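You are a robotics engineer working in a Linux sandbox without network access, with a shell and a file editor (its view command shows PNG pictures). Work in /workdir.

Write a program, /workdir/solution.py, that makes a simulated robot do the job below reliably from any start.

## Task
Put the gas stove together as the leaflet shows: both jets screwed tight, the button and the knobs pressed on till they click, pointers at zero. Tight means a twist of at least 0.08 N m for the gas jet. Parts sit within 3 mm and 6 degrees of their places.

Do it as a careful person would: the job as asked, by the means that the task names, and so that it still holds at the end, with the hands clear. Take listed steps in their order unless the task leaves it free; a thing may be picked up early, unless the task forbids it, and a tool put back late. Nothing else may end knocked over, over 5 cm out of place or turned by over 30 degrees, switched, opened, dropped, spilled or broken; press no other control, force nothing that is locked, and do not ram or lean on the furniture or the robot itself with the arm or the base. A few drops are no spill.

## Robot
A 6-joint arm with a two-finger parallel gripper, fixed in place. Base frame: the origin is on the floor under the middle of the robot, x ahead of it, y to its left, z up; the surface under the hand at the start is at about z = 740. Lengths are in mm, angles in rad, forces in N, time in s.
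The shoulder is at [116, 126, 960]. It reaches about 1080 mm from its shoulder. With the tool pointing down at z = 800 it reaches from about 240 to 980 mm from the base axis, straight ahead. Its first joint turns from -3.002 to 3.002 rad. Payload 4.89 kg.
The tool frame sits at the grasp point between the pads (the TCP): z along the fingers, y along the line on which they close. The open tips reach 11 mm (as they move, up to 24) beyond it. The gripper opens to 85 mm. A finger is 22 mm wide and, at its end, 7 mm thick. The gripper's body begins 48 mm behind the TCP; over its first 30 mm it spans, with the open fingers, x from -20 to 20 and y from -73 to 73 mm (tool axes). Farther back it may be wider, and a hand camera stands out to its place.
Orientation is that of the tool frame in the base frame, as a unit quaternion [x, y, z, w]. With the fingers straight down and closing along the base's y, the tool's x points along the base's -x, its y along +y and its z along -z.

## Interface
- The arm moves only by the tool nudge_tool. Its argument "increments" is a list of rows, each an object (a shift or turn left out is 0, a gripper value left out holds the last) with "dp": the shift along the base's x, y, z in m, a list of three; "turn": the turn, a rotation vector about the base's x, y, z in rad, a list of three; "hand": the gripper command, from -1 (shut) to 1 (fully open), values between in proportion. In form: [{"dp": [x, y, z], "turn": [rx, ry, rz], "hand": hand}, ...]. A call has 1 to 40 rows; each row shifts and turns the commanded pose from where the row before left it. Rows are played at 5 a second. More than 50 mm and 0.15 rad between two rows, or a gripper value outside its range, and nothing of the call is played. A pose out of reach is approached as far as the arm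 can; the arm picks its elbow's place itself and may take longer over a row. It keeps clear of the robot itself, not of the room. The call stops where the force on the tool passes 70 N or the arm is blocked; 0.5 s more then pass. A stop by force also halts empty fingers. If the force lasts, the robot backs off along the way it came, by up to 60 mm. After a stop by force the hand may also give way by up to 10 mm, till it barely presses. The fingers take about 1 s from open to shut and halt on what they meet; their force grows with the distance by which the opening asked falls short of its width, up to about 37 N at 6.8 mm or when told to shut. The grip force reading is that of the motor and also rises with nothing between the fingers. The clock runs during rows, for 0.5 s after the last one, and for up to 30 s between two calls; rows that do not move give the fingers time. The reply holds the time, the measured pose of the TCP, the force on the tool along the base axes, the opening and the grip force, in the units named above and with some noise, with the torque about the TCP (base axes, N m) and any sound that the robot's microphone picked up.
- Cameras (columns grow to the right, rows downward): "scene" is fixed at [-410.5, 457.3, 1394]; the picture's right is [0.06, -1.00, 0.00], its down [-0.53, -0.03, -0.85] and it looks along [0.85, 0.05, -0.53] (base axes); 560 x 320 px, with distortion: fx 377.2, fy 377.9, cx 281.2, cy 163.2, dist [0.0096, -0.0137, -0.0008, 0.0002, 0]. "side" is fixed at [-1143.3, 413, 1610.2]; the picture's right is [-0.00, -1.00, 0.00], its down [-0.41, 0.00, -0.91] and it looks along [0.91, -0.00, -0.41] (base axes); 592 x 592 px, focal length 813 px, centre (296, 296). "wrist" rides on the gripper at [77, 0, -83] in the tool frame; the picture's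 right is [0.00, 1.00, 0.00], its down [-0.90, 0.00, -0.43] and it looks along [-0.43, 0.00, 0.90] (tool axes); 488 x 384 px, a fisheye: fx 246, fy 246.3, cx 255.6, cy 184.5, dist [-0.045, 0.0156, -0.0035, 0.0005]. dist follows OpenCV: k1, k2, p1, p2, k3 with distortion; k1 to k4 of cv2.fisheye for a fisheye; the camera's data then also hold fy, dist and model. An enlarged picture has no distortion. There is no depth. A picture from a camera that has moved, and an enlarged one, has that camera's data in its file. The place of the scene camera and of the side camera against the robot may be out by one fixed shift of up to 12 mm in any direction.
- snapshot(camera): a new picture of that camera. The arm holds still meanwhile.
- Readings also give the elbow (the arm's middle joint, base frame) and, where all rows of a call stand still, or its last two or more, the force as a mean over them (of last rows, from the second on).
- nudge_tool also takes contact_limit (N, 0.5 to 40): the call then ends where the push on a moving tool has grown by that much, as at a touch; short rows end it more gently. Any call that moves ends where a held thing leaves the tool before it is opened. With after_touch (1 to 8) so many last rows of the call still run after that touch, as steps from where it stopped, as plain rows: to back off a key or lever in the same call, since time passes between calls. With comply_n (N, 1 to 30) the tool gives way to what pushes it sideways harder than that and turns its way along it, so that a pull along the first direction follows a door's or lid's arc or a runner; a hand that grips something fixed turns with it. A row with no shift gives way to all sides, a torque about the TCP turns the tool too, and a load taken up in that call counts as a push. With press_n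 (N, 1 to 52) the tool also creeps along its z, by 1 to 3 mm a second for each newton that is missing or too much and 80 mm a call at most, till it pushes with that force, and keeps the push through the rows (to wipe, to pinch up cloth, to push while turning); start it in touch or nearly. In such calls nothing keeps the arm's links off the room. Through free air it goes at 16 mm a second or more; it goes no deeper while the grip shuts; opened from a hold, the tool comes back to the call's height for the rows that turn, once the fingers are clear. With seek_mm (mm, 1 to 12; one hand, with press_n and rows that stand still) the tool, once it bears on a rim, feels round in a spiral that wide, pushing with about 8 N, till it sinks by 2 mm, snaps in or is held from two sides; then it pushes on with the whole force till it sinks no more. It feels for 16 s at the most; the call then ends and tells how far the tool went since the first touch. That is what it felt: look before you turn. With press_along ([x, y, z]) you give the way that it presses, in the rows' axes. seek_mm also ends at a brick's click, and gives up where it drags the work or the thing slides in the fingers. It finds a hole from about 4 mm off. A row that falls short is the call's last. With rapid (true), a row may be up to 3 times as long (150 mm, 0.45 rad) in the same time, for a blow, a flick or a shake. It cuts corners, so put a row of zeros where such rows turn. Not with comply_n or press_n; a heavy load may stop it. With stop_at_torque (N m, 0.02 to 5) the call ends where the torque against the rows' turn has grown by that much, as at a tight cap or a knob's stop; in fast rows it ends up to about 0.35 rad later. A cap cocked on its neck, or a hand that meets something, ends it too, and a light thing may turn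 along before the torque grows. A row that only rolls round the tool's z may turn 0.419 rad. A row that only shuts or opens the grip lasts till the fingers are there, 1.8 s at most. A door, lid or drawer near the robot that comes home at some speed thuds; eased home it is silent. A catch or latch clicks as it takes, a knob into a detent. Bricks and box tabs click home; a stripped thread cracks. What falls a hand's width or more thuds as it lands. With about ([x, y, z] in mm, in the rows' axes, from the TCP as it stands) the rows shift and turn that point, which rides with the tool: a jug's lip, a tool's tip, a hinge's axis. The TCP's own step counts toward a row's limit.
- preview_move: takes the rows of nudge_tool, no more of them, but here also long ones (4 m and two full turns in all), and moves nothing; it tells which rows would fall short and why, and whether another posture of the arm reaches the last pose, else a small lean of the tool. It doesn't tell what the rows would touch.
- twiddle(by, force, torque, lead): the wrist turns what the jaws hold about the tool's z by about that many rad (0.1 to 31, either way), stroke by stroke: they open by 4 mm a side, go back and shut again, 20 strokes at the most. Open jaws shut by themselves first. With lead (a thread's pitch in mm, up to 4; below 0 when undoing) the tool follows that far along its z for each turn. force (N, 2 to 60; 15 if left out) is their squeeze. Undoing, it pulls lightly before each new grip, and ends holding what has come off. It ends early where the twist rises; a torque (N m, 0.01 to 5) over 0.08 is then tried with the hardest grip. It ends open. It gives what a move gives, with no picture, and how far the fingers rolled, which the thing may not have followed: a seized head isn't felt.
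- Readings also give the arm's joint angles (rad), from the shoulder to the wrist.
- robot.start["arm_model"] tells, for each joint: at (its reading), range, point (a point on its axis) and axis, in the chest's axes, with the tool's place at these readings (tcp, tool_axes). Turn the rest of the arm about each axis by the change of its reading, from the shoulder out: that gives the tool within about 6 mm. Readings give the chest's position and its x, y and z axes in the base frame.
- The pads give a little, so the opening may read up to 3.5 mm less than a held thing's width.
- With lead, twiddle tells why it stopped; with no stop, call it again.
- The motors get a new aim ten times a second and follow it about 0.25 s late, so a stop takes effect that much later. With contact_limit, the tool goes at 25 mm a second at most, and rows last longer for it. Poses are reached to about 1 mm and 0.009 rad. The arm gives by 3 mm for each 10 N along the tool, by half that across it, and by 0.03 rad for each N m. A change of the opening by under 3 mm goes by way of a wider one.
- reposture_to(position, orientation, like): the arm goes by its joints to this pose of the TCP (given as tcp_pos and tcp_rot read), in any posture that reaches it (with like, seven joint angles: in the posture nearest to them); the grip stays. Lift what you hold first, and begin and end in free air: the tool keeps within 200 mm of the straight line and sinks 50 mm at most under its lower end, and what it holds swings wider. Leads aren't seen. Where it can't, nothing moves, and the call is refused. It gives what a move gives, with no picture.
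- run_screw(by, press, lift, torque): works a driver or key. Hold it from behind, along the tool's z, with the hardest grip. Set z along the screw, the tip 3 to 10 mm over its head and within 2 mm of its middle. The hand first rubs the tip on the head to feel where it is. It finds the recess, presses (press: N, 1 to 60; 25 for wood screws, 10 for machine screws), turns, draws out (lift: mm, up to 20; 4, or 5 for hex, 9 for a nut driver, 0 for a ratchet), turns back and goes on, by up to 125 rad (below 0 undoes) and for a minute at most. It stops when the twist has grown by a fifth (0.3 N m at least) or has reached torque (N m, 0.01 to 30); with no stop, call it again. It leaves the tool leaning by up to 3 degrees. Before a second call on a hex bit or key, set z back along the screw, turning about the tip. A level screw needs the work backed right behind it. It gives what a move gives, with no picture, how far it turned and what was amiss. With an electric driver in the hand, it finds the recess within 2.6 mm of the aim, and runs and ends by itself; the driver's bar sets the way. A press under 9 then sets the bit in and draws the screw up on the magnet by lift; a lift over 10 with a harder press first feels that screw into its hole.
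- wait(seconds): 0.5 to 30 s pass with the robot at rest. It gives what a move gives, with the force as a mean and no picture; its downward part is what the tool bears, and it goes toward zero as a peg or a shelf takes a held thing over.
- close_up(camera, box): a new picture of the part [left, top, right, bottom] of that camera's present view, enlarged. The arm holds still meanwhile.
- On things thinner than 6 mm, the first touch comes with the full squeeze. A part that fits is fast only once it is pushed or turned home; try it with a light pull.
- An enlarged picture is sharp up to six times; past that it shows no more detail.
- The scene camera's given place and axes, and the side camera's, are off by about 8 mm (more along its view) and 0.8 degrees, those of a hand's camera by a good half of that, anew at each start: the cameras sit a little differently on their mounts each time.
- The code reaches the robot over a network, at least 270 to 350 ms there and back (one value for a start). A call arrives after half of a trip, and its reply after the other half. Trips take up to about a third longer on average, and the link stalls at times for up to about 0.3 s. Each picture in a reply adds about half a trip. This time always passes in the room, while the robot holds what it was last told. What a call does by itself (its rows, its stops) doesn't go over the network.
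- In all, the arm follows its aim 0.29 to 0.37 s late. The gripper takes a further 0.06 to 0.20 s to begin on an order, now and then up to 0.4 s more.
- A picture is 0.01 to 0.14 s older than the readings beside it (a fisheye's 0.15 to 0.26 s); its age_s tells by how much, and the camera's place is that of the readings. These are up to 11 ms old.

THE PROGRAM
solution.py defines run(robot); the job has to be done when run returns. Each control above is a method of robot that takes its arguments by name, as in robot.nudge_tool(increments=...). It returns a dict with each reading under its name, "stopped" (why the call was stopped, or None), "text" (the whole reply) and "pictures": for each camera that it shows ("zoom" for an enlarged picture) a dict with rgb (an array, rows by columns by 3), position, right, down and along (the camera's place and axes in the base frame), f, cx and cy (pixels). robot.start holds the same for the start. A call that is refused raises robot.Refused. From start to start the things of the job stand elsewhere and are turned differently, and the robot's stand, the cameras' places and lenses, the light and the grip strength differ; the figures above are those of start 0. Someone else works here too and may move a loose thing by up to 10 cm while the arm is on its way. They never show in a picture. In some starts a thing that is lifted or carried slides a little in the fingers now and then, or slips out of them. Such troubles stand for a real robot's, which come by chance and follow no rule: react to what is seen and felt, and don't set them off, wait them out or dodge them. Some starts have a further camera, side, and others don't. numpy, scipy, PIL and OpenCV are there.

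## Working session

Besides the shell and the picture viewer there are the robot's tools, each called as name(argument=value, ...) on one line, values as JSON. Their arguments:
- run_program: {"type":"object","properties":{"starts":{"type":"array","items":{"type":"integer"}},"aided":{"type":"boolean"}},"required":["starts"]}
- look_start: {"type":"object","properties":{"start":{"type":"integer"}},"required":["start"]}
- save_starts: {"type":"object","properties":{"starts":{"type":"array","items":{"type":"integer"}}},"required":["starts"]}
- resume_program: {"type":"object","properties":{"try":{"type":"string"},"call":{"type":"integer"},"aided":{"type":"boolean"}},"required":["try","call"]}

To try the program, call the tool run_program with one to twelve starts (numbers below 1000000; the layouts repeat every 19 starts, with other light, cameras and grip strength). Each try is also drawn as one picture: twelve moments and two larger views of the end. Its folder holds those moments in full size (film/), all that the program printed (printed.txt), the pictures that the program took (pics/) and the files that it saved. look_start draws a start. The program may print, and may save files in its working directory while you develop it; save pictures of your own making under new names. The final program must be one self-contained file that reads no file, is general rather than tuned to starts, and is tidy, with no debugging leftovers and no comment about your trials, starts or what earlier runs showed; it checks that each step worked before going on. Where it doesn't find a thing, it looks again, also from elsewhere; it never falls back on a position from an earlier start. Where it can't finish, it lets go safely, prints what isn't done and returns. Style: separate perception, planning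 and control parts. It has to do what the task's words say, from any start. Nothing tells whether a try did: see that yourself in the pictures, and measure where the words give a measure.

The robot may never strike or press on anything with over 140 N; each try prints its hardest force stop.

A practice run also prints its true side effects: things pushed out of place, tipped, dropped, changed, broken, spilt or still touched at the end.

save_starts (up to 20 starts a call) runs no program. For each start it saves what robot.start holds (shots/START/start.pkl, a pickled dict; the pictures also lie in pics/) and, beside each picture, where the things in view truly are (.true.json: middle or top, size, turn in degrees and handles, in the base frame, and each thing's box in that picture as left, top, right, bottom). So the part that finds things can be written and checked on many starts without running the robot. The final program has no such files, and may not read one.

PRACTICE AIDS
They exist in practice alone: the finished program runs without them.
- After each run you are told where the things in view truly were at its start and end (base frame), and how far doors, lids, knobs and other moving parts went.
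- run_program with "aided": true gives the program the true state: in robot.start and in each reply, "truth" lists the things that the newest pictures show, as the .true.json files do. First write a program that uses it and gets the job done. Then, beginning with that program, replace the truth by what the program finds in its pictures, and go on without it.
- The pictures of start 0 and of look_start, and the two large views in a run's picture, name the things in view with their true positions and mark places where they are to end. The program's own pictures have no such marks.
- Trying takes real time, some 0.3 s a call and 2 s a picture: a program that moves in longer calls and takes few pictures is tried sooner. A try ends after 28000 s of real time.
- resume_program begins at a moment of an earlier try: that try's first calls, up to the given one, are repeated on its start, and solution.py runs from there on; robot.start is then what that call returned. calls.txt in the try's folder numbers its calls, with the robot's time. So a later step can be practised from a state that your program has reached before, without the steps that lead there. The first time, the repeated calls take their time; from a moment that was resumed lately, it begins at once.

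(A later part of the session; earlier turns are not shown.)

```bash
cd /workdir; cat src/p4_find.py
```

```text
def ramp(values, low, high):
    return np.clip((values - low) / (high - low), 0, 1)


def colour(rgb, name):
    """How well each pixel has that colour, from 0 to 1."""
    red, green, blue = rgb[..., 0], rgb[..., 1], rgb[..., 2]
    if name == "blue":
        return ramp((blue - red) / (blue + 5), 0.25, 0.45)
    if name == "red":
        return ramp((red - np.maximum(green, blue)) / (red + 10), 0.3, 0.45)
    if name == "yellow":
        return ramp((np.minimum(red, 1.3 * green) - blue) / (red + 10), 0.2, 0.45)
    grey = 1 - ramp(np.ptp(rgb, axis=-1) / (rgb.max(-1) + 10), 0.2, 0.4)
    if name == "dark":
        light = rgb.mean(-1)
        return grey * (1 - ramp(light / np.percentile(light, 65), 0.45, 0.85))
    return grey


def correlate(image, kernel):
    return cv2.filter2D(image, -1, kernel.astype(np.float32), borderType=cv2.BORDER_CONSTANT)


class Plan:
    """A level grid of 2 * half mm round a frame, onto which views are laid as seen from above."""

    def __init__(self, frame, half, step):
        self.frame, self.step = frame, step
        self.count = 8 * np.ceil(np.array(half) / (4 * step)).astype(int)

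    def local(self, columns, rows):
        return (np.stack([columns, rows], -1) - (self.count - 1) / 2) * self.step

    def point(self, columns, rows, height=0.0):
        flat = self.local(columns, rows)
        return apply(self.frame, np.concatenate([flat, 0 * flat[..., :1] + height], -1))

    def points(self):
        return self.point(*np.meshgrid(*map(np.arange, self.count)))

    def offsets(self, span):
        """The x and y of a kernel's cells."""
        cells = int(span / self.step)
        return np.stack(np.meshgrid(*[np.arange(-cells, cells + 1) * self.step] * 2), -1)

    def lay(self, view, height=0.0):
        """The view's colours at that height, and how well it shows each cell."""
        points = self.point(*np.meshgrid(*[np.arange(1.5, n, 4) for n in self.count]), height)
        pixels = view.project(points)
        across, down = np.moveaxis(view.slopes(points), -1, 0)
        past_fingers = (down < 0.12) | ((abs(across) < 0.25) & (down < 0.5))
        towards = view.place - points
        weight = (view.inside(pixels, 8) & past_fingers & (np.hypot(across, down) < 1.4)) \
            * (view.focal[0] * towards[..., 2] / (towards ** 2).sum(-1)) ** 2
        size = tuple(map(int, self.count))
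        return sample(view.rgb, cv2.resize(pixels, size)), cv2.resize(weight.astype(np.float32), size)

    def merge(self, views, height=0.0):
        """The mean colours and edge field of the views at that height."""
        colours, edges, weights = (np.zeros((*self.count[::-1], n), np.float32) for n in (3, 2, 1))
        for view in views:
            rgb, weight = self.lay(view, height)
            x, y, width, length = cv2.boundingRect((weight > 0).astype(np.uint8))
            if width:
                shown = np.s_[y:y + length, x:x + width]
                rgb, weight = rgb[shown], weight[shown][..., None]
                colours[shown] += rgb * weight
                edges[shown] += edge_field(rgb, 0.6) * weight
                weights[shown] += weight
        return colours / (weights + 1e-3), edges / (weights + 1e-3)

    def best_oblong(self, image, half, flank, yaws):
        """For each cell, how well the image shows an oblong there and nothing beside it, and its yaw."""
        offsets = self.offsets(np.hypot(*half) + flank)
        best, best_yaw = np.full(image.shape, -1.0), np.zeros(image.shape)
        for yaw in yaws:
            beyond = (abs(offsets @ turn(z=yaw)[:2, :2]) - half).max(-1)
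            within, beside = beyond < 0, (beyond > flank / 4) & (beyond < flank)
            marks = correlate(image, within / within.sum() - 0.6 * beside / beside.sum())
            best_yaw[marks > best] = yaw
            best = np.maximum(best, marks)
        return best, best_yaw

    def peaks(self, marks, spacing, count):
        """The best cells of a map, each with its mark, place and index."""
        marks, found = marks.astype(np.float32), []
        for _ in range(count):
            row, column = np.unravel_index(marks.argmax(), marks.shape)
            found.append((marks[row, column], self.point(column, row), (row, column)))
            cv2.circle(marks, (int(column), int(row)), int(spacing / self.step), -9, -1)
        return found


# ---------------------------------------------------------------- the stove and the camera's mount

def spot_stove(view, plan):
    """The mark and rough pose of the blue top's middle; its front and back are not told apart."""
    points = plan.points()
    pixels = view.project(points)
    blue = colour(sample(view.rgb, pixels), "blue") * view.inside(pixels)
    marks, yaws = plan.best_oblong(blue, STOVE_HALF, 30, np.radians(np.arange(0, 180, 3)))
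    mark, place, cell = plan.peaks(marks, 1, 1)[0]
    return mark, shift(*place) @ turn(z=yaw_of(plan.frame) + yaws[cell])


def find_specks(view, frame):
    """Where the view shows the enamel's white specks on the level of that frame."""
    plan = Plan(frame, (200, 130), 0.5)
    rgb, weight = plan.lay(view)
    soft = blur(rgb, 2)
    enamel = ((soft[..., 2] - soft[..., 0] > 0.18 * soft[..., 2] + 3) & (weight > 0)).astype(np.uint8)
    enamel = cv2.erode(cv2.morphologyEx(enamel, cv2.MORPH_CLOSE, np.ones((7, 7))), np.ones((13, 13)),
                       borderValue=0) > 0
    if not enamel.any():
        return np.zeros((0, 3))
    light = rgb[..., 0] + rgb[..., 1]
    spot = blur(light, 1.1) - blur(light, 2.8)
    least = max(4, 7.5 * np.median(abs(spot[enamel])))
    y, x = np.nonzero((spot == cv2.dilate(spot, np.ones((7, 7)))) & (spot > least) & enamel)
    top = 4 * spot[y, x] + 1e-6
    left, right, above, below = spot[y, x - 1], spot[y, x + 1], spot[y - 1, x], spot[y + 1, x]
    return plan.point(x + (right - left) / (top - 2 * left - 2 * right),
                      y + (below - above) / (top - 2 * above - 2 * below))


def pair_up(first, second, reach, tolerance):
    """Indices of the points that agree on the likeliest shift between two sets."""
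    shifts = (first[:, None, :2] - second[None, :, :2]).reshape(-1, 2)
    shifts = shifts[np.hypot(*shifts.T) < reach]
    if len(shifts) == 0:
        return np.zeros((2, 0), int)
    votes = cKDTree(shifts).query_ball_point(shifts, tolerance, return_length=True)
    gaps, partners = cKDTree(second[:, :2]).query(first[:, :2] - shifts[votes.argmax()])
    return np.array([np.nonzero(gaps < tolerance)[0], partners[gaps < tolerance]])


def fit_mount(pictures, tools):
    """The camera's stated pose on the hand, and by how much its stated places differ from the readings."""
    cameras = [View(picture).pose for picture in pictures]
    rows = np.vstack([np.c_[tool[:3, :3], np.eye(3)] for tool in tools] + [np.eye(6)[3:] * 0.05])
    gaps = np.hstack([camera[:3, 3] - tool[:3, 3] for camera, tool in zip(cameras, tools)] + [np.zeros(3)])
    solution = np.linalg.lstsq(rows, gaps, rcond=None)[0]
    mount = shift(*solution[:3])
    turns = [tool[:3, :3].T @ camera[:3, :3] for camera, tool in zip(cameras, tools)]
    mount[:3, :3] = Rotation.from_matrix(turns).mean().as_matrix()
    return mount, solution[3:]


def calibrate(views, frame):
    """The error of the camera's mount that makes all views agree on the specks.

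    Gives that error, the specks' places and how far the views still disagree (None if too few agree).
    """
    rays = [apply(inverse(view.pose), find_specks(view, frame)) for view in views]

    def land(guess):
        cameras = [view.pose @ shift(*guess[:3]) @ turn(*guess[3:6]) for view in views]
        turned = [ray @ camera[:3, :3].T for ray, camera in zip(rays, cameras)]
        return [camera[:3, 3] + ray * (guess[6] - camera[2, 3]) / ray[:, 2:]
                for ray, camera in zip(turned, cameras)]

    def match(guess, reach, tolerance):
        specks = land(guess)
        found = [(a, b, *pair_up(specks[a], specks[b], reach, tolerance))
                 for a, b in combinations(range(len(views)), 2)]
        return [pairs for pairs in found if len(pairs[2]) > 15]

    def misfit(guess, matches):
        specks = land(guess)
        return np.vstack([specks[a][i] - specks[b][j] for a, b, i, j in matches])[:, :2].ravel()

    guesses = [np.r_[0, 0, depth, 0, 0, 0, frame[2, 3]] for depth in (0, -12, 12, -24, 24)]
    guess = max(guesses, key=lambda guess: sum(len(pairs[2]) for pairs in match(guess, 25, 1.2)))
    for reach, tolerance in ((25, 1.2), (6, 0.9), (2, 0.7)):
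        matches = match(guess, reach, tolerance)
        if len(matches) < len(views):
            return None
        guess = least_squares(misfit, guess, args=(matches,), loss="soft_l1", f_scale=0.3, x_scale="jac").x
    specks = np.vstack(land(guess))
    groups = cKDTree(specks).query_ball_point(specks, 0.8)
    specks = np.array([specks[group].mean(0) for k, group in enumerate(groups) if k == min(group)])
    return shift(*guess[:3]) @ turn(*guess[3:6]), specks, misfit(guess, matches).std()


def fit_stove(views, middle):
    """The bare stove's exact pose from the rough pose of its middle, and the fit's quality."""
    fit = EdgeFit(STOVE_SHAPE, views[:1])
    poses = [middle @ turn(z=half + yaw) @ inverse(STOVE_MIDDLE)
             for half in (0, np.pi) for yaw in np.radians(np.arange(-5, 5.1, 1))]
    pose = fit.search(poses, lattice(24, 1.5, *np.eye(3)[:2]), 1.0)
    fit = EdgeFit(STOVE_SHAPE, views)
    pose = fit.refine(fit.refine(pose, np.eye(4), (0, 1, 5), 2.5), np.eye(4), (0, 1, 5))
    return pose, fit.quality(pose)


def follow_stove(view, stove, specks, reach):
    """The stove's pose within reach of the given one, by its specks (known in its frame), or None."""
    seen = apply(inverse(stove), find_specks(view, stove @ STOVE_MIDDLE))
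    tries = [pair_up(apply(turn(z=yaw), seen), specks, reach, 0.8) for yaw in np.arange(-reach, reach + 1, 2) / 250]
    i, j = max(tries, key=lambda pairs: pairs.shape[1])
    if len(i) < max(13, len(seen) / 6):
        return None
    if np.linalg.norm((specks[j] - seen[i]).mean(0)) < 0.5 and np.std(specks[j] - seen[i]) < 0.4:
        return stove
    change = least_squares(lambda c: (apply(shift(*c[:2]) @ turn(z=c[2]), specks[j]) - seen[i]).ravel(),
                           np.zeros(3), loss="soft_l1").x
    return stove @ shift(*change[:2]) @ turn(z=change[2])


# ---------------------------------------------------------------- the table and what stands on it

def find_leaflet(views, table):
    """The leaflet's frame (on its foot line, y towards its back), half width and run per rise, or None."""
    sift = cv2.SIFT_create(700)
    marks = []
    for view in views:
        keys, codes = sift.detectAndCompute(cv2.cvtColor(view.picture["rgb"], cv2.COLOR_RGB2GRAY), None)
        if len(keys) > 5:
            marks.append((view.place, view.rays(np.array([key.pt for key in keys])), codes))
    cloud = [np.zeros((0, 3))]
    for (a, rays_a, codes_a), (b, rays_b, codes_b) in combinations(marks, 2):
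        pairs = [(best.queryIdx, best.trainIdx) for best, second in cv2.BFMatcher().knnMatch(codes_a, codes_b, 2)
                 if best.distance < 0.8 * second.distance]
        if pairs and np.linalg.norm(b - a) > 100:
            first, second = rays_a[[i for i, _ in pairs]], rays_b[[j for _, j in pairs]]
            normal = np.cross(first, second)
            depth = (np.cross(b - a, second) * normal).sum(1) / ((normal ** 2).sum(1) + 1e-9)
            meet = (abs(unit(normal) @ (b - a)) < 4) & (depth > 200) & (depth < 900)
            cloud.append((a + first * depth[:, None])[meet])
    cloud = apply(inverse(table), np.vstack(cloud))
    cloud = cloud[(cloud[:, 2] > 15) & (cloud[:, 2] < 330) & (np.hypot(*cloud[:, :2].T) < 480)]
    if len(cloud) < 30:
        return None
    best = np.zeros(len(cloud), bool)
    for a, b, c in cloud[np.random.default_rng(0).integers(len(cloud), size=(3000, 3))]:
        normal = unit(np.cross(b - a, c - a))
        near = abs((cloud - a) @ normal) < 4
        if 0.15 < abs(normal[2]) < 0.75 and near.sum() > best.sum():
            best = near
    if best.sum() < 25:
        return None
    sheet = cloud[best]
    middle = sheet.mean(0)
    normal = np.linalg.svd(sheet - middle, full_matrices=False)[2][2]
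    normal *= np.sign(normal[2])
    run = normal[2] / np.hypot(*normal[:2])
    frame = shift(*middle[:2]) @ turn(z=np.arctan2(normal[0], -normal[1])) @ shift(y=-run * middle[2])
    low, high = np.percentile(apply(inverse(frame), sheet)[:, 0], (1, 99))
    return table @ frame @ shift((low + high) / 2), (high - low) / 2 + 25, run


def find_rims(views, table):
    """The table's left, right and near edge, each as outward normal and its distance from the origin."""
    plan = Plan(table, (720, 720), 3)
    field = plan.merge(views)[1]
    cells = plan.local(*np.meshgrid(*map(np.arange, plan.count)))

    def strongest(yaw):
        normal = outward(np.array(yaw))[:2]
        out, beside = cells @ normal, cells @ [-normal[1], normal[0]]
        band = (out > 230) & (out < 700) & (abs(beside) < 270)
        marks = np.bincount((out[band] / 3).astype(int), field[band] @ doubled(normal)) / 180
        return marks.max(), yaw, 3 * marks.argmax() + 1.5

    sides = np.pi * np.array([0.5, 1, 1.5])
    rims = max(([strongest(yaw + side) for side in sides] for yaw in np.radians(np.arange(-35, 35, 0.7))),
               key=lambda rims: sum(rim[0] for rim in rims))
    normals = [table[:3, :3] @ outward(np.array(yaw)) for _, yaw, _ in rims]
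    return [(normal, normal @ table[:3, 3] + (distance if mark > 0.2 else 700))
            for normal, (mark, _, distance) in zip(normals, rims)]


def round_marks(plan, kind, rgb, field):
    """For each cell, how much the top of a round part of that kind seems to lie there."""
    _, inner, name = kind.face
    offsets = plan.offsets(kind.radius + 12)
    radius = np.linalg.norm(offsets, axis=-1)
    rims = sum(np.exp(-(radius - r) ** 2 / 2) / r for r in (kind.radius - 0.3, inner) if r)
    kernel = doubled(unit(offsets)) * (rims / rims.sum())[..., None]
    marks = sum(correlate(field[..., k].copy(), kernel[..., k]) for k in range(2))
    top = (radius < kind.radius - 1) & (radius >= inner)
    around = (radius > kind.radius + 6) & (radius < kind.radius + 12)
    top, around = top / top.sum(), around / around.sum()
    if name == "dark":
        darker = ramp(correlate(np.log(rgb.mean(-1) + 5), around - top), 0.05, 0.45)
        return marks + 0.6 * darker * correlate(colour(rgb, "grey"), top)
    return marks + 0.6 * correlate(colour(rgb, name), top if name == "grey" else top - around)


def notch_on_top(views, pose):
    """Above 0 if the views show a gap in the upper edge of the bar at that pose, below 0 if in the lower."""
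    total = 0.0
    for view in views:
        x, y, z = unit(apply(inverse(pose), view.place) - 86.5 * UP)
        spots = [[(along + k, 0, height) for k in (-1, 0, 1)] for height in (92.5, 80.5) for along in (0, -11, 11)]
        pixels = view.project(apply(pose, spots))
        if view.inside(pixels).all() and abs(y) > max(0.25, 1.3 * abs(x)):
            light = np.log(sample(view.rgb, pixels).mean((1, 2)) + 5).reshape(2, 3)
            gaps = light[:, 0] - light[:, 1:].mean(1)
            total += (gaps[0] - gaps[1]) * view.scale(pose[:3, 3]) ** 2
    return total


def fit_standing(kind, views, guess, span, turns=None):
    """The pose of a part that stands upright near the guess, and the fit's quality."""
    if turns is None:
        turns = np.arange(-4, 5) if kind in BARS else {JET: range(0, 60, 5), KNOB: range(0, 180, 5)}.get(kind, [0])
    fit = EdgeFit(kind.shape, views)
    along = guess[:3, 0] * (2.5 if kind in BARS else 1)
    pose = fit.search([guess @ turn(z=yaw) for yaw in np.radians(turns)], lattice(span, 0.8, along, guess[:3, 1]), 0.4)
    pose = fit.refine(pose, np.eye(4), (0, 1, 5) if len(turns) > 1 else (0, 1))
    if kind is KNOB:
        ends = [[(0, side * (BLADE + k), 26) for k in range(-3, 4)] for side in (-1, 1)]
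        white = sum(sample(view.rgb, view.project(apply(pose, ends)))[..., 1].mean(1) for view in views)
        pose = pose @ turn(z=np.pi * (white[1] > white[0]))
    return pose, fit.quality(pose)


def best_views(views, point, count):
    """The views that show that point largest and clear of the fingers."""
    showing = [view for view in views if view.inside(view.project(point), 12) and view.slopes(point)[1] < 0.12]
    return sorted(showing, key=lambda view: np.linalg.norm(view.place - point) / view.focal[0])[:count]


def find_bars(views, table, is_free, grey):
    """Marks and parts for the bars that may stand in the wooden racks."""
    plan = Plan(table @ shift(-50), (430, 700), 3)
    black = 1 - ramp(plan.merge(views, BAR_IN_RACK + 90)[0].mean(-1) / grey.mean(), 0.35, 0.7)
    wood = cv2.blur(colour(plan.merge(views, 25)[0] * grey.mean() / grey, "yellow"), (17, 17))
    marks, yaws = plan.best_oblong(black, np.array([74, 4]), 16, np.radians(np.arange(0, 180, 3)))
    found = []
    for mark, place, cell in plan.peaks(marks * (wood > 0.2) * is_free(plan.points()), 25, 10):
        guess = shift(*place + BAR_IN_RACK * UP) @ turn(z=yaw_of(table) + yaws[cell])
        if mark > 0.2 and all(gap_to(part, place) > 12 for _, part in found):
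            near = best_views(views, place + 90 * UP, 4)
            pose, quality = fit_standing(LOWER_BAR, near, guess, 12)
            if quality > 0.35:
                found.append((1.5 + quality, Part(BARS[int(notch_on_top(near, pose) < 0)], pose)))
    return found


def gap_to(part, point):
    """How far a point lies beside a part, seen from above."""
    along, across, _ = apply(inverse(part.pose), point)
    return np.hypot(max(0, abs(along) - part.kind.half_length), across) - part.kind.radius


def find_parts(views, table, is_free, wanted, known):
    """The loose parts that stand on the table; those that were known and have not moved stay the same.

    wanted lists their kinds, and is_free tells where they may be.
    """
    plan = Plan(table @ shift(-50), (430, 700), 1.5)
    free = is_free(plan.points())
    rgb = plan.merge(views)[0]
    grey = np.median(rgb[free & (rgb[..., 0] > 0)], axis=0)
    found = find_bars(views, table, is_free, grey) if set(wanted) & set(BARS) else []
    for height in sorted({kind.face[0] for kind in wanted if kind.face}):
        rgb, field = plan.merge(views, height)
        for kind in {kind for kind in wanted if kind.face and kind.face[0] == height}:
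            marks = round_marks(plan, kind, rgb * grey.mean() / grey, field) * free
            found += [(mark, Part(kind, shift(*place))) for mark, place, _ in plan.peaks(marks, 15, 5) if mark > 0.75]
    found += [(mark + 2, old) for (mark, part), old in product(found, known)
              if old.kind in (part.kind, LOOKALIKE.get(part.kind)) and np.linalg.norm(part.middle - old.middle) < 7]
    parts, left = [], list(wanted)
    for _, part in sorted(found, key=lambda entry: -entry[0]):
        kind = part.kind if part.kind in left else LOOKALIKE.get(part.kind)
        apart = [min(gap_to(other, part.pose[:3, 3]), gap_to(part, other.pose[:3, 3])) for other in parts]
        if kind in left and min(apart, default=99) > 12:
            left.remove(kind)
            parts.append(part if kind is part.kind else Part(kind, part.pose))
    return parts


def fit_held(kind, view, tool, expected):
    """The pose of the part in the fingers, given the pose expected there, and the fit's quality."""
    fit = EdgeFit(kind.shape, [view])
    expected, grip = tool @ expected, tool @ shift(z=18)
    if kind is DISH:
        swings = [turn(roll, pitch) for roll in np.arange(-0.4, 0.41, 0.04) for pitch in np.arange(-0.2, 0.21, 0.05)]
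        pose = fit.search([grip @ swing @ inverse(grip) @ expected for swing in swings],
                          lattice(4, 1, tool[:3, 0], tool[:3, 2]), 0.8)
        pose = fit.refine(fit.refine(pose, tool, range(5), 2.5), tool, range(5))
        return inverse(tool) @ pose, fit.quality(pose)
    still = fit.refine(expected, tool, (0, 1))
    slid = fit.search([grip @ turn(y=pitch) @ inverse(grip) @ still for pitch in np.arange(-0.4, 0.41, 0.04)],
                      lattice(9, 0.6, tool[:3, 0], tool[:3, 2]), 0.3)
    slid = fit.refine(slid, tool, (0, 1, 2, 4))
    pose = slid if fit.quality(slid) > fit.quality(still) + 0.08 else still
    return inverse(tool) @ pose, fit.quality(pose)


def fit_lean(view, home):
    """How far the beam of a bar that stands in its sockets leans aside (in base axes), and the fit's quality."""
    fit = EdgeFit(LOWER_BAR.shape, [view])
    pose = fit.search([home @ turn(x=lean) for lean in np.arange(-0.13, 0.131, 0.004)], np.zeros((1, 3)), 0.3)
    return apply(pose, 86.5 * UP) - apply(home, 86.5 * UP), fit.quality(pose)


def fit_seated(kind, views, home):
    """The pose of a part that stands in or over its home, and the fit's quality."""
    fit = EdgeFit(SOLIDS[kind].shape if kind in BARS else kind.shape, views)
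    turns = [turn(z=yaw) for yaw in np.radians(range(0, 60, 5) if kind is JET else [0])]
    if kind in BARS:
        turns = [turn(x=lean) for lean in np.arange(-0.12, 0.121, 0.015)]
    pose = fit.search([home @ one for one in turns], np.arange(-2, kind.lead + 2, 0.3)[:, None] * UP, 0.5)
    pose = fit.refine(pose, np.eye(4), (0, 1) if len(views) == 1 else range(6), 2.5 if kind in BARS else 1.2)
    return pose, fit.quality(pose)
```

```bash
cd /workdir; cat dev/tail.py dev/ed.py dev/x_chaos.py dev/c2.py dev/sh3.sh dev/build.sh; cat dev/lib.py; wc dev/x_prop.py
```

```text
# ---- practice only: logs every call
import pickle as _pk, time as _tm, traceback as _tb, builtins as _bi
_N=[0,0.0]; _T0=[_tm.time()]
class _Log:
    def __init__(s, robot):
        s._r=robot; s._f=open('log.pkl','wb'); s.start=robot.start; s.Refused=robot.Refused; s._put('start',{},robot.start)
    def _put(s,name,k,r):
        q=dict(r); q['pictures']={c:{a:b for a,b in p.items() if a!='rgb'} for c,p in r.get('pictures',{}).items()}
        _pk.dump((name,k,q),s._f); s._f.flush(); _N[1]=r.get('time',_N[1])
    def __getattr__(s,name):
        def f(**k):
            if _tm.time()-_T0[0]>globals().get('_WATCH',1500): raise SystemExit
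            r=getattr(s._r,name)(**k); _N[0]+=1; s._put(name,k,r)
            if r.get('pictures'): _P.append(_N[0]); _truth[0]=r.get('truth')
            if r.get('stopped') or 'heard' in r or name=='twiddle' or 'press_n' in k:
                print('     ',name,{a:b for a,b in k.items() if a not in('increments','press_along')},'z',r['tcp_pos'][2],'F',r['wrist_force'],'w',r['width'],'|',(r.get('stopped') or '')[:70],'|',r.get('heard',''))
            return r
        return f
_out=[None]
def print(*a):
    _bi.print(f'[{_N[0]} {_N[1]:.0f}s]',*a,file=_out[0],flush=True)
def _s(v):
    if isinstance(v,Kind): return v.name
    if isinstance(v,Part): return f'{v.kind.name}@{_s(v.pose)}'
    if isinstance(v,np.ndarray) and v.shape==(4,4):
        u=v if v[2,2]>0 else v@DOWN
        return '(%.1f %.1f %.1f y%.1f t%.1f)'%(*v[:3,3],np.degrees(yaw_of(u)),np.degrees(tilt_of(u)))
    if isinstance(v,np.ndarray) and v.shape==(3,): return '%.0f,%.0f'%tuple(v[:2])
    if isinstance(v,(float,np.floating)): return '%.2f'%v
    if isinstance(v,(tuple,list)) and len(v)<20: return '['+' '.join(filter(None,map(_s,v)))+']'
    if isinstance(v,(bool,int,str,np.bool_,type(None))): return str(v)
    return ''
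def _trace(owner,name,args=True,extra=None,before=False):
    g=globals(); f=getattr(owner,name,None) if owner else g.get(name)
    if f is None: return
    def w(*a,**k):
        if before: print('==',name,' '.join(filter(None,map(_s,a))))
        r=f(*a,**k)
        if not before: print(' ',name,' '.join(filter(None,map(_s,a))) if args else '','->',_s(r),extra(*a) if extra else '')
        return r
    setattr(owner,name,w) if owner else g.__setitem__(name,w)
_trace(Job,'put_on',before=True); _trace(Job,'overview',before=True)
_trace(Job,'take_stock',False,lambda j,*a:'%d parts, strays %s'%(len(j.world.loose),_s([p for p in j.world.loose if p.stray]))); _trace(Job,'study_stove',False,lambda j,*a:_s(j.world.stove)+' err '+_s(j.eye.error))
_trace(Job,'take',False,lambda j,*a:'w %.1f tool %s'%(j.arm.width,_s(j.arm.pose)))
_trace(Job,'insert',False,lambda j,h,*a:'feet '+str(j.feet(h).round(1).tolist()[:1+(j.part.kind in BARS)]))
_trace(Job,'set_down',before=True); _trace(Job,'is_home',False)
_trace(World,'odd_spots',False)
_truth=[None]
def _tr(kind,at):
    ts=[t for t in _truth[0] or [] if kind.name in t['name']]
    if not ts: return 'no truth'
    t=min(ts,key=lambda t:np.linalg.norm(np.array(t['centre'])-at)); return 'TRUE d%s t%s'%((at-t['centre']).round().astype(int).tolist(),t.get('tilt'))
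_ff=fit_fallen
def fit_fallen(kind,views,places,guess,vac):
    t=_tm.process_time(); p,q=_ff(kind,views,places,guess,vac); m=kind.middle(p)
    print('  fallen',kind.name,'near',places.mean(0).round().astype(int).tolist(),'->',m.round().astype(int).tolist(),'t%.0f q%.2f'%(np.degrees(tilt_of(p)),q),_tr(kind,m),'%.0fs'%(_tm.process_time()-t))
    _note('fallen',kind=kind.name,spot=places.mean(0),guess=guess,pose=p,q=q,truth=_truth[0],calls=_P[-3:],world=_pw[0]()); return p,q
_pw=[None]; _P=[]
_ji=Job.__init__
def _init(j,r):
    _ji(j,r); w=j.world
    _pw[0]=lambda:dict(table=w.table,stove=w.stove,leaflet=w.leaflet,rims=w.rims,racks=w.racks,seated=[(k.name,p) for k,p in w.seated],loose=[(p.kind.name,p.pose,p.stray) for p in w.loose],eye=(j.eye.mount,j.eye.bias,j.eye.error))
Job.__init__=_init
for _n in ('seat','click'): _trace(Job,_n,False,lambda j,h,*a:'over %.1f'%j.height_over(h))
for _n in ('fit_held','fit_seated','fit_lean','fit_standing'): _trace(None,_n)
_nf=[None]
def _note(tag,**k):
    if _nf[0] is None: _nf[0]=open('notes.pkl','wb')
    _pk.dump(dict(tag=tag,call=_N[0],**k),_nf[0]); _nf[0].flush()
def _noting(owner,name,data):
    f=getattr(owner,name,None)
    if f is None: return
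    def w(j,*a,**k):
        r=f(j,*a,**k); _note(name,**data(j,*a)); return r
    setattr(owner,name,w)
_noting(Job,'view_of_held',lambda j:dict(kind=j.part.kind.name,tool=j.arm.pose,held=j.held,width=j.arm.width))
_noting(Job,'take_stock',lambda j,*a:dict(eye=(j.eye.mount,j.eye.bias,j.eye.error),stove=j.world.stove,specks=j.specks,leaflet=j.world.leaflet,rims=j.world.rims,loose=[(p.kind.name,p.pose) for p in j.world.loose],seated=len(j.world.seated)))
_noting(Job,'put_on',lambda j,k,p:dict(kind=k.name,home=j.world.home(k,p)))
_al=Arm.align
def _align(a):
    g=a.aim; n=_N[0]; m0=inverse(g)@a.pose; _al(a); m=inverse(g)@a.pose
    _note('align',n=_N[0]-n,before=m0,after=m)
Arm.align=_align
_run=run
def run(robot):
    _out[0]=open('out.txt','w'); _T0[0]=_tm.time()
    try: _run(_Log(robot))
    except SystemExit: print('WATCHDOG')
    except Exception: print(_tb.format_exc()); _bi.print('CRASH')
def sub(f,a,b):
    f='/workdir/src/'+f if not f.startswith(('/','dev')) else f
    s=open(f).read(); assert s.count(a)>=1,(f,a); open(f,'w').write(s.replace(a,b))
def between(f,a,b,new):
    f='/workdir/src/'+f
    s=open(f).read(); i=s.index(a); j=s.index(b,i) if b else len(s); open(f,'w').write(s[:i]+new+s[j:])

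# ---- practice only: lets parts fall on purpose
_C=dict(step=None,done=set())
_travel=Job.travel; _mount=Job.mount
def _cm(j,step):
    _C['step']=step
    if _C['step']>=_LAST: raise KeyboardInterrupt
    _mount(j,step)
def _ct(j,goal):
    a=j.arm; n=_C['step']
    if j.part is None or n in _C['done'] or not _DROP(n,j.part.kind): return _travel(j,goal)
    _C['done'].add(n); rng=np.random.default_rng([_SEED,n,int(abs(j.robot.start['tcp_pos'][0]*10))])
    way=j.world.route(a.aim,goal,j.width,part_balls(j.part.kind,j.held))
    poses=[p for x,y in zip([a.aim,*way],way) for p in a.stretch(x,y,47)]+[way[-1]]*3
    k=int(rng.uniform()*(len(poses)-1)); seq=poses[:k+2]; print('DROP row',k,'of',len(poses))
    if k>30: a.play(seq[:k-30]); seq=seq[k-30:]; k=30
    rows=[dict(dp=list((y-x)[:3,3]/1000),turn=list(rotvec(y@inverse(x)))) for x,y in zip([a.aim,*seq],seq)]
    rows[k]['hand']=min(1,(j.width+14)/42.5-1)
    a.read(j.robot.nudge_tool(increments=rows+[{}]*2)); a.aim=a.pose; a.opening=j.width+14
    raise Setback('the part has been dropped %d'%n)
Job.travel=_ct; Job.mount=_cm
_jr=Job.run
def _cr(j):
    try: _jr(j)
    except KeyboardInterrupt: j.withdraw()
Job.run=_cr
_LAST=99; _SEED=2
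_DROP=lambda n,kind: n>=10
#!/bin/sh
# sh3.sh RUN from to width: bar-level log
dev/sh2.sh $1 "$2" "$3" 300 | grep -v -e fit_lean -e odd_spots -e "^\[[0-9]*\] seated" | sed -e 's/ near \[[^]]*\] ->//' -e 's/fallen [a-z ]*/F /' -e 's/, /,/g' -e 's/-> None//' -e 's/\.[0-9] / /g' -e 's/\.[0-9])/)/g' -e 's/ [0-9]*s$//' | cut -c1-${4:-90}
#!/bin/sh
# build.sh [extra files]: joins the sources into solution.py
cd /workdir; cat src/p*.py "$@" > solution.py; python3 -c "import ast;ast.parse(open('solution.py').read())"; wc -l solution.py
import sys,pickle,json,time,glob,os; sys.path[:0]=['/workdir/dev','/workdir']
for f in sorted(glob.glob('/workdir/src/p*.py')): exec(compile(open(f).read(),f,'exec'))
from mont import mont
np.set_printoptions(suppress=True,linewidth=200)
def draw(view,shape,pose,zoom=1,col=(0,255,0),im=None):
    f=EdgeFit.__new__(EdgeFit); f.shape=shape
    if im is None: im=cv2.resize((255*(view.rgb/255)**.7).astype(np.uint8)[...,::-1],None,fx=zoom,fy=zoom,interpolation=cv2.INTER_CUBIC)
    _,px,n=f.visible(pose,view)
    for p in (px+.5)*zoom-.5: cv2.circle(im,tuple(int(round(v*16)) for v in p),16,col,-1,cv2.LINE_AA,4)
    return im
def log(run):
    d=glob.glob(f'/workdir/runs/{run}')[0]; out=[]
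    with open(d+'/log.pkl','rb') as f:
        while True:
            try: out.append(pickle.load(f))
            except EOFError: break
    files={}
    for j in sorted(glob.glob(d+'/pics/*.json'),key=lambda f:int(f.split('/')[-1].split('_')[0])):
        if 'true' not in j: files.setdefault(j.split('_')[-1][:-5],[]).append(j[:-5]+'.png')
    n={c:0 for c in files}
    for name,k,r in out:
        for c,p in r.get('pictures',{}).items():
            p['file']=files[c][n[c]] if n[c]<len(files[c]) else None; n[c]+=1
    return out
def pic(p):
    p=dict(p); p['rgb']=cv2.imread(p['file'])[...,::-1].copy(); return p

def notes(run,tag=None):
    out=[]
    with open(f'/workdir/runs/{run}/notes.pkl','rb') as f:
        while True:
            try: out.append(pickle.load(f))
            except EOFError: return [n for n in out if tag in (None,n['tag'])]
KINDS={k.name:k for k,_ in STEPS}
def eye_of(run):
    n=notes(run,'take_stock')
    if n: return n[0]['eye']
    st=run.split('start')[1]
    return state_of(st)['eye']
def state_of(st):
    f=sorted(glob.glob(f'/workdir/dev/cache_st_*_start{st}.pkl'))
    return pickle.load(open(f[-1],'rb')) if f else notes(f'016_start{st}','take_stock')[0]
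def view_at(L,c,eye): return View(pic(list(L[c][2]['pictures'].values())[0]),eye[2],eye[1])
def held_pairs(run):
    L=log(run); eye=eye_of(run); out=[]; first=None
    for n in notes(run,'view_of_held'):
        n['view']=view_at(L,n['call'],eye); n['truth']=L[n['call']][2].get('truth'); n['kind']=KINDS[n['kind']]
        if 'hand' in L[n['call']-1][1].get('increments',[{}])[0] and L[n['call']-1][1]['increments'][0]['hand']==-1: first=n
        else: out.append((first,n))
    return out
def world_from(n,run):
    L=log(run); w=n['world']; W=World(Reach(L[0][2]),w['table'],w['stove'],w['leaflet'],w['rims'],w['racks'],[Part(KINDS[k],p,True,s) for k,p,s in w['loose']],[(KINDS[k],p) for k,p in w['seated']])
    return W,[view_at(L,c,w['eye']) for c in n['calls']]
def paint(kind,views,pose):
    f=SolidFit(kind,views); ims=[]
    for v in views:
        im=(255*(v.rgb/255)**.7).astype(np.uint8)[...,::-1].copy()
        for p in f.visible(pose,v)[1]: cv2.circle(im,tuple(int(round(x*16)) for x in p),20,(0,255,0),-1,cv2.LINE_AA,4)
        ims.append(im)
    return ims
  46  156 2843 dev/x_prop.py
```

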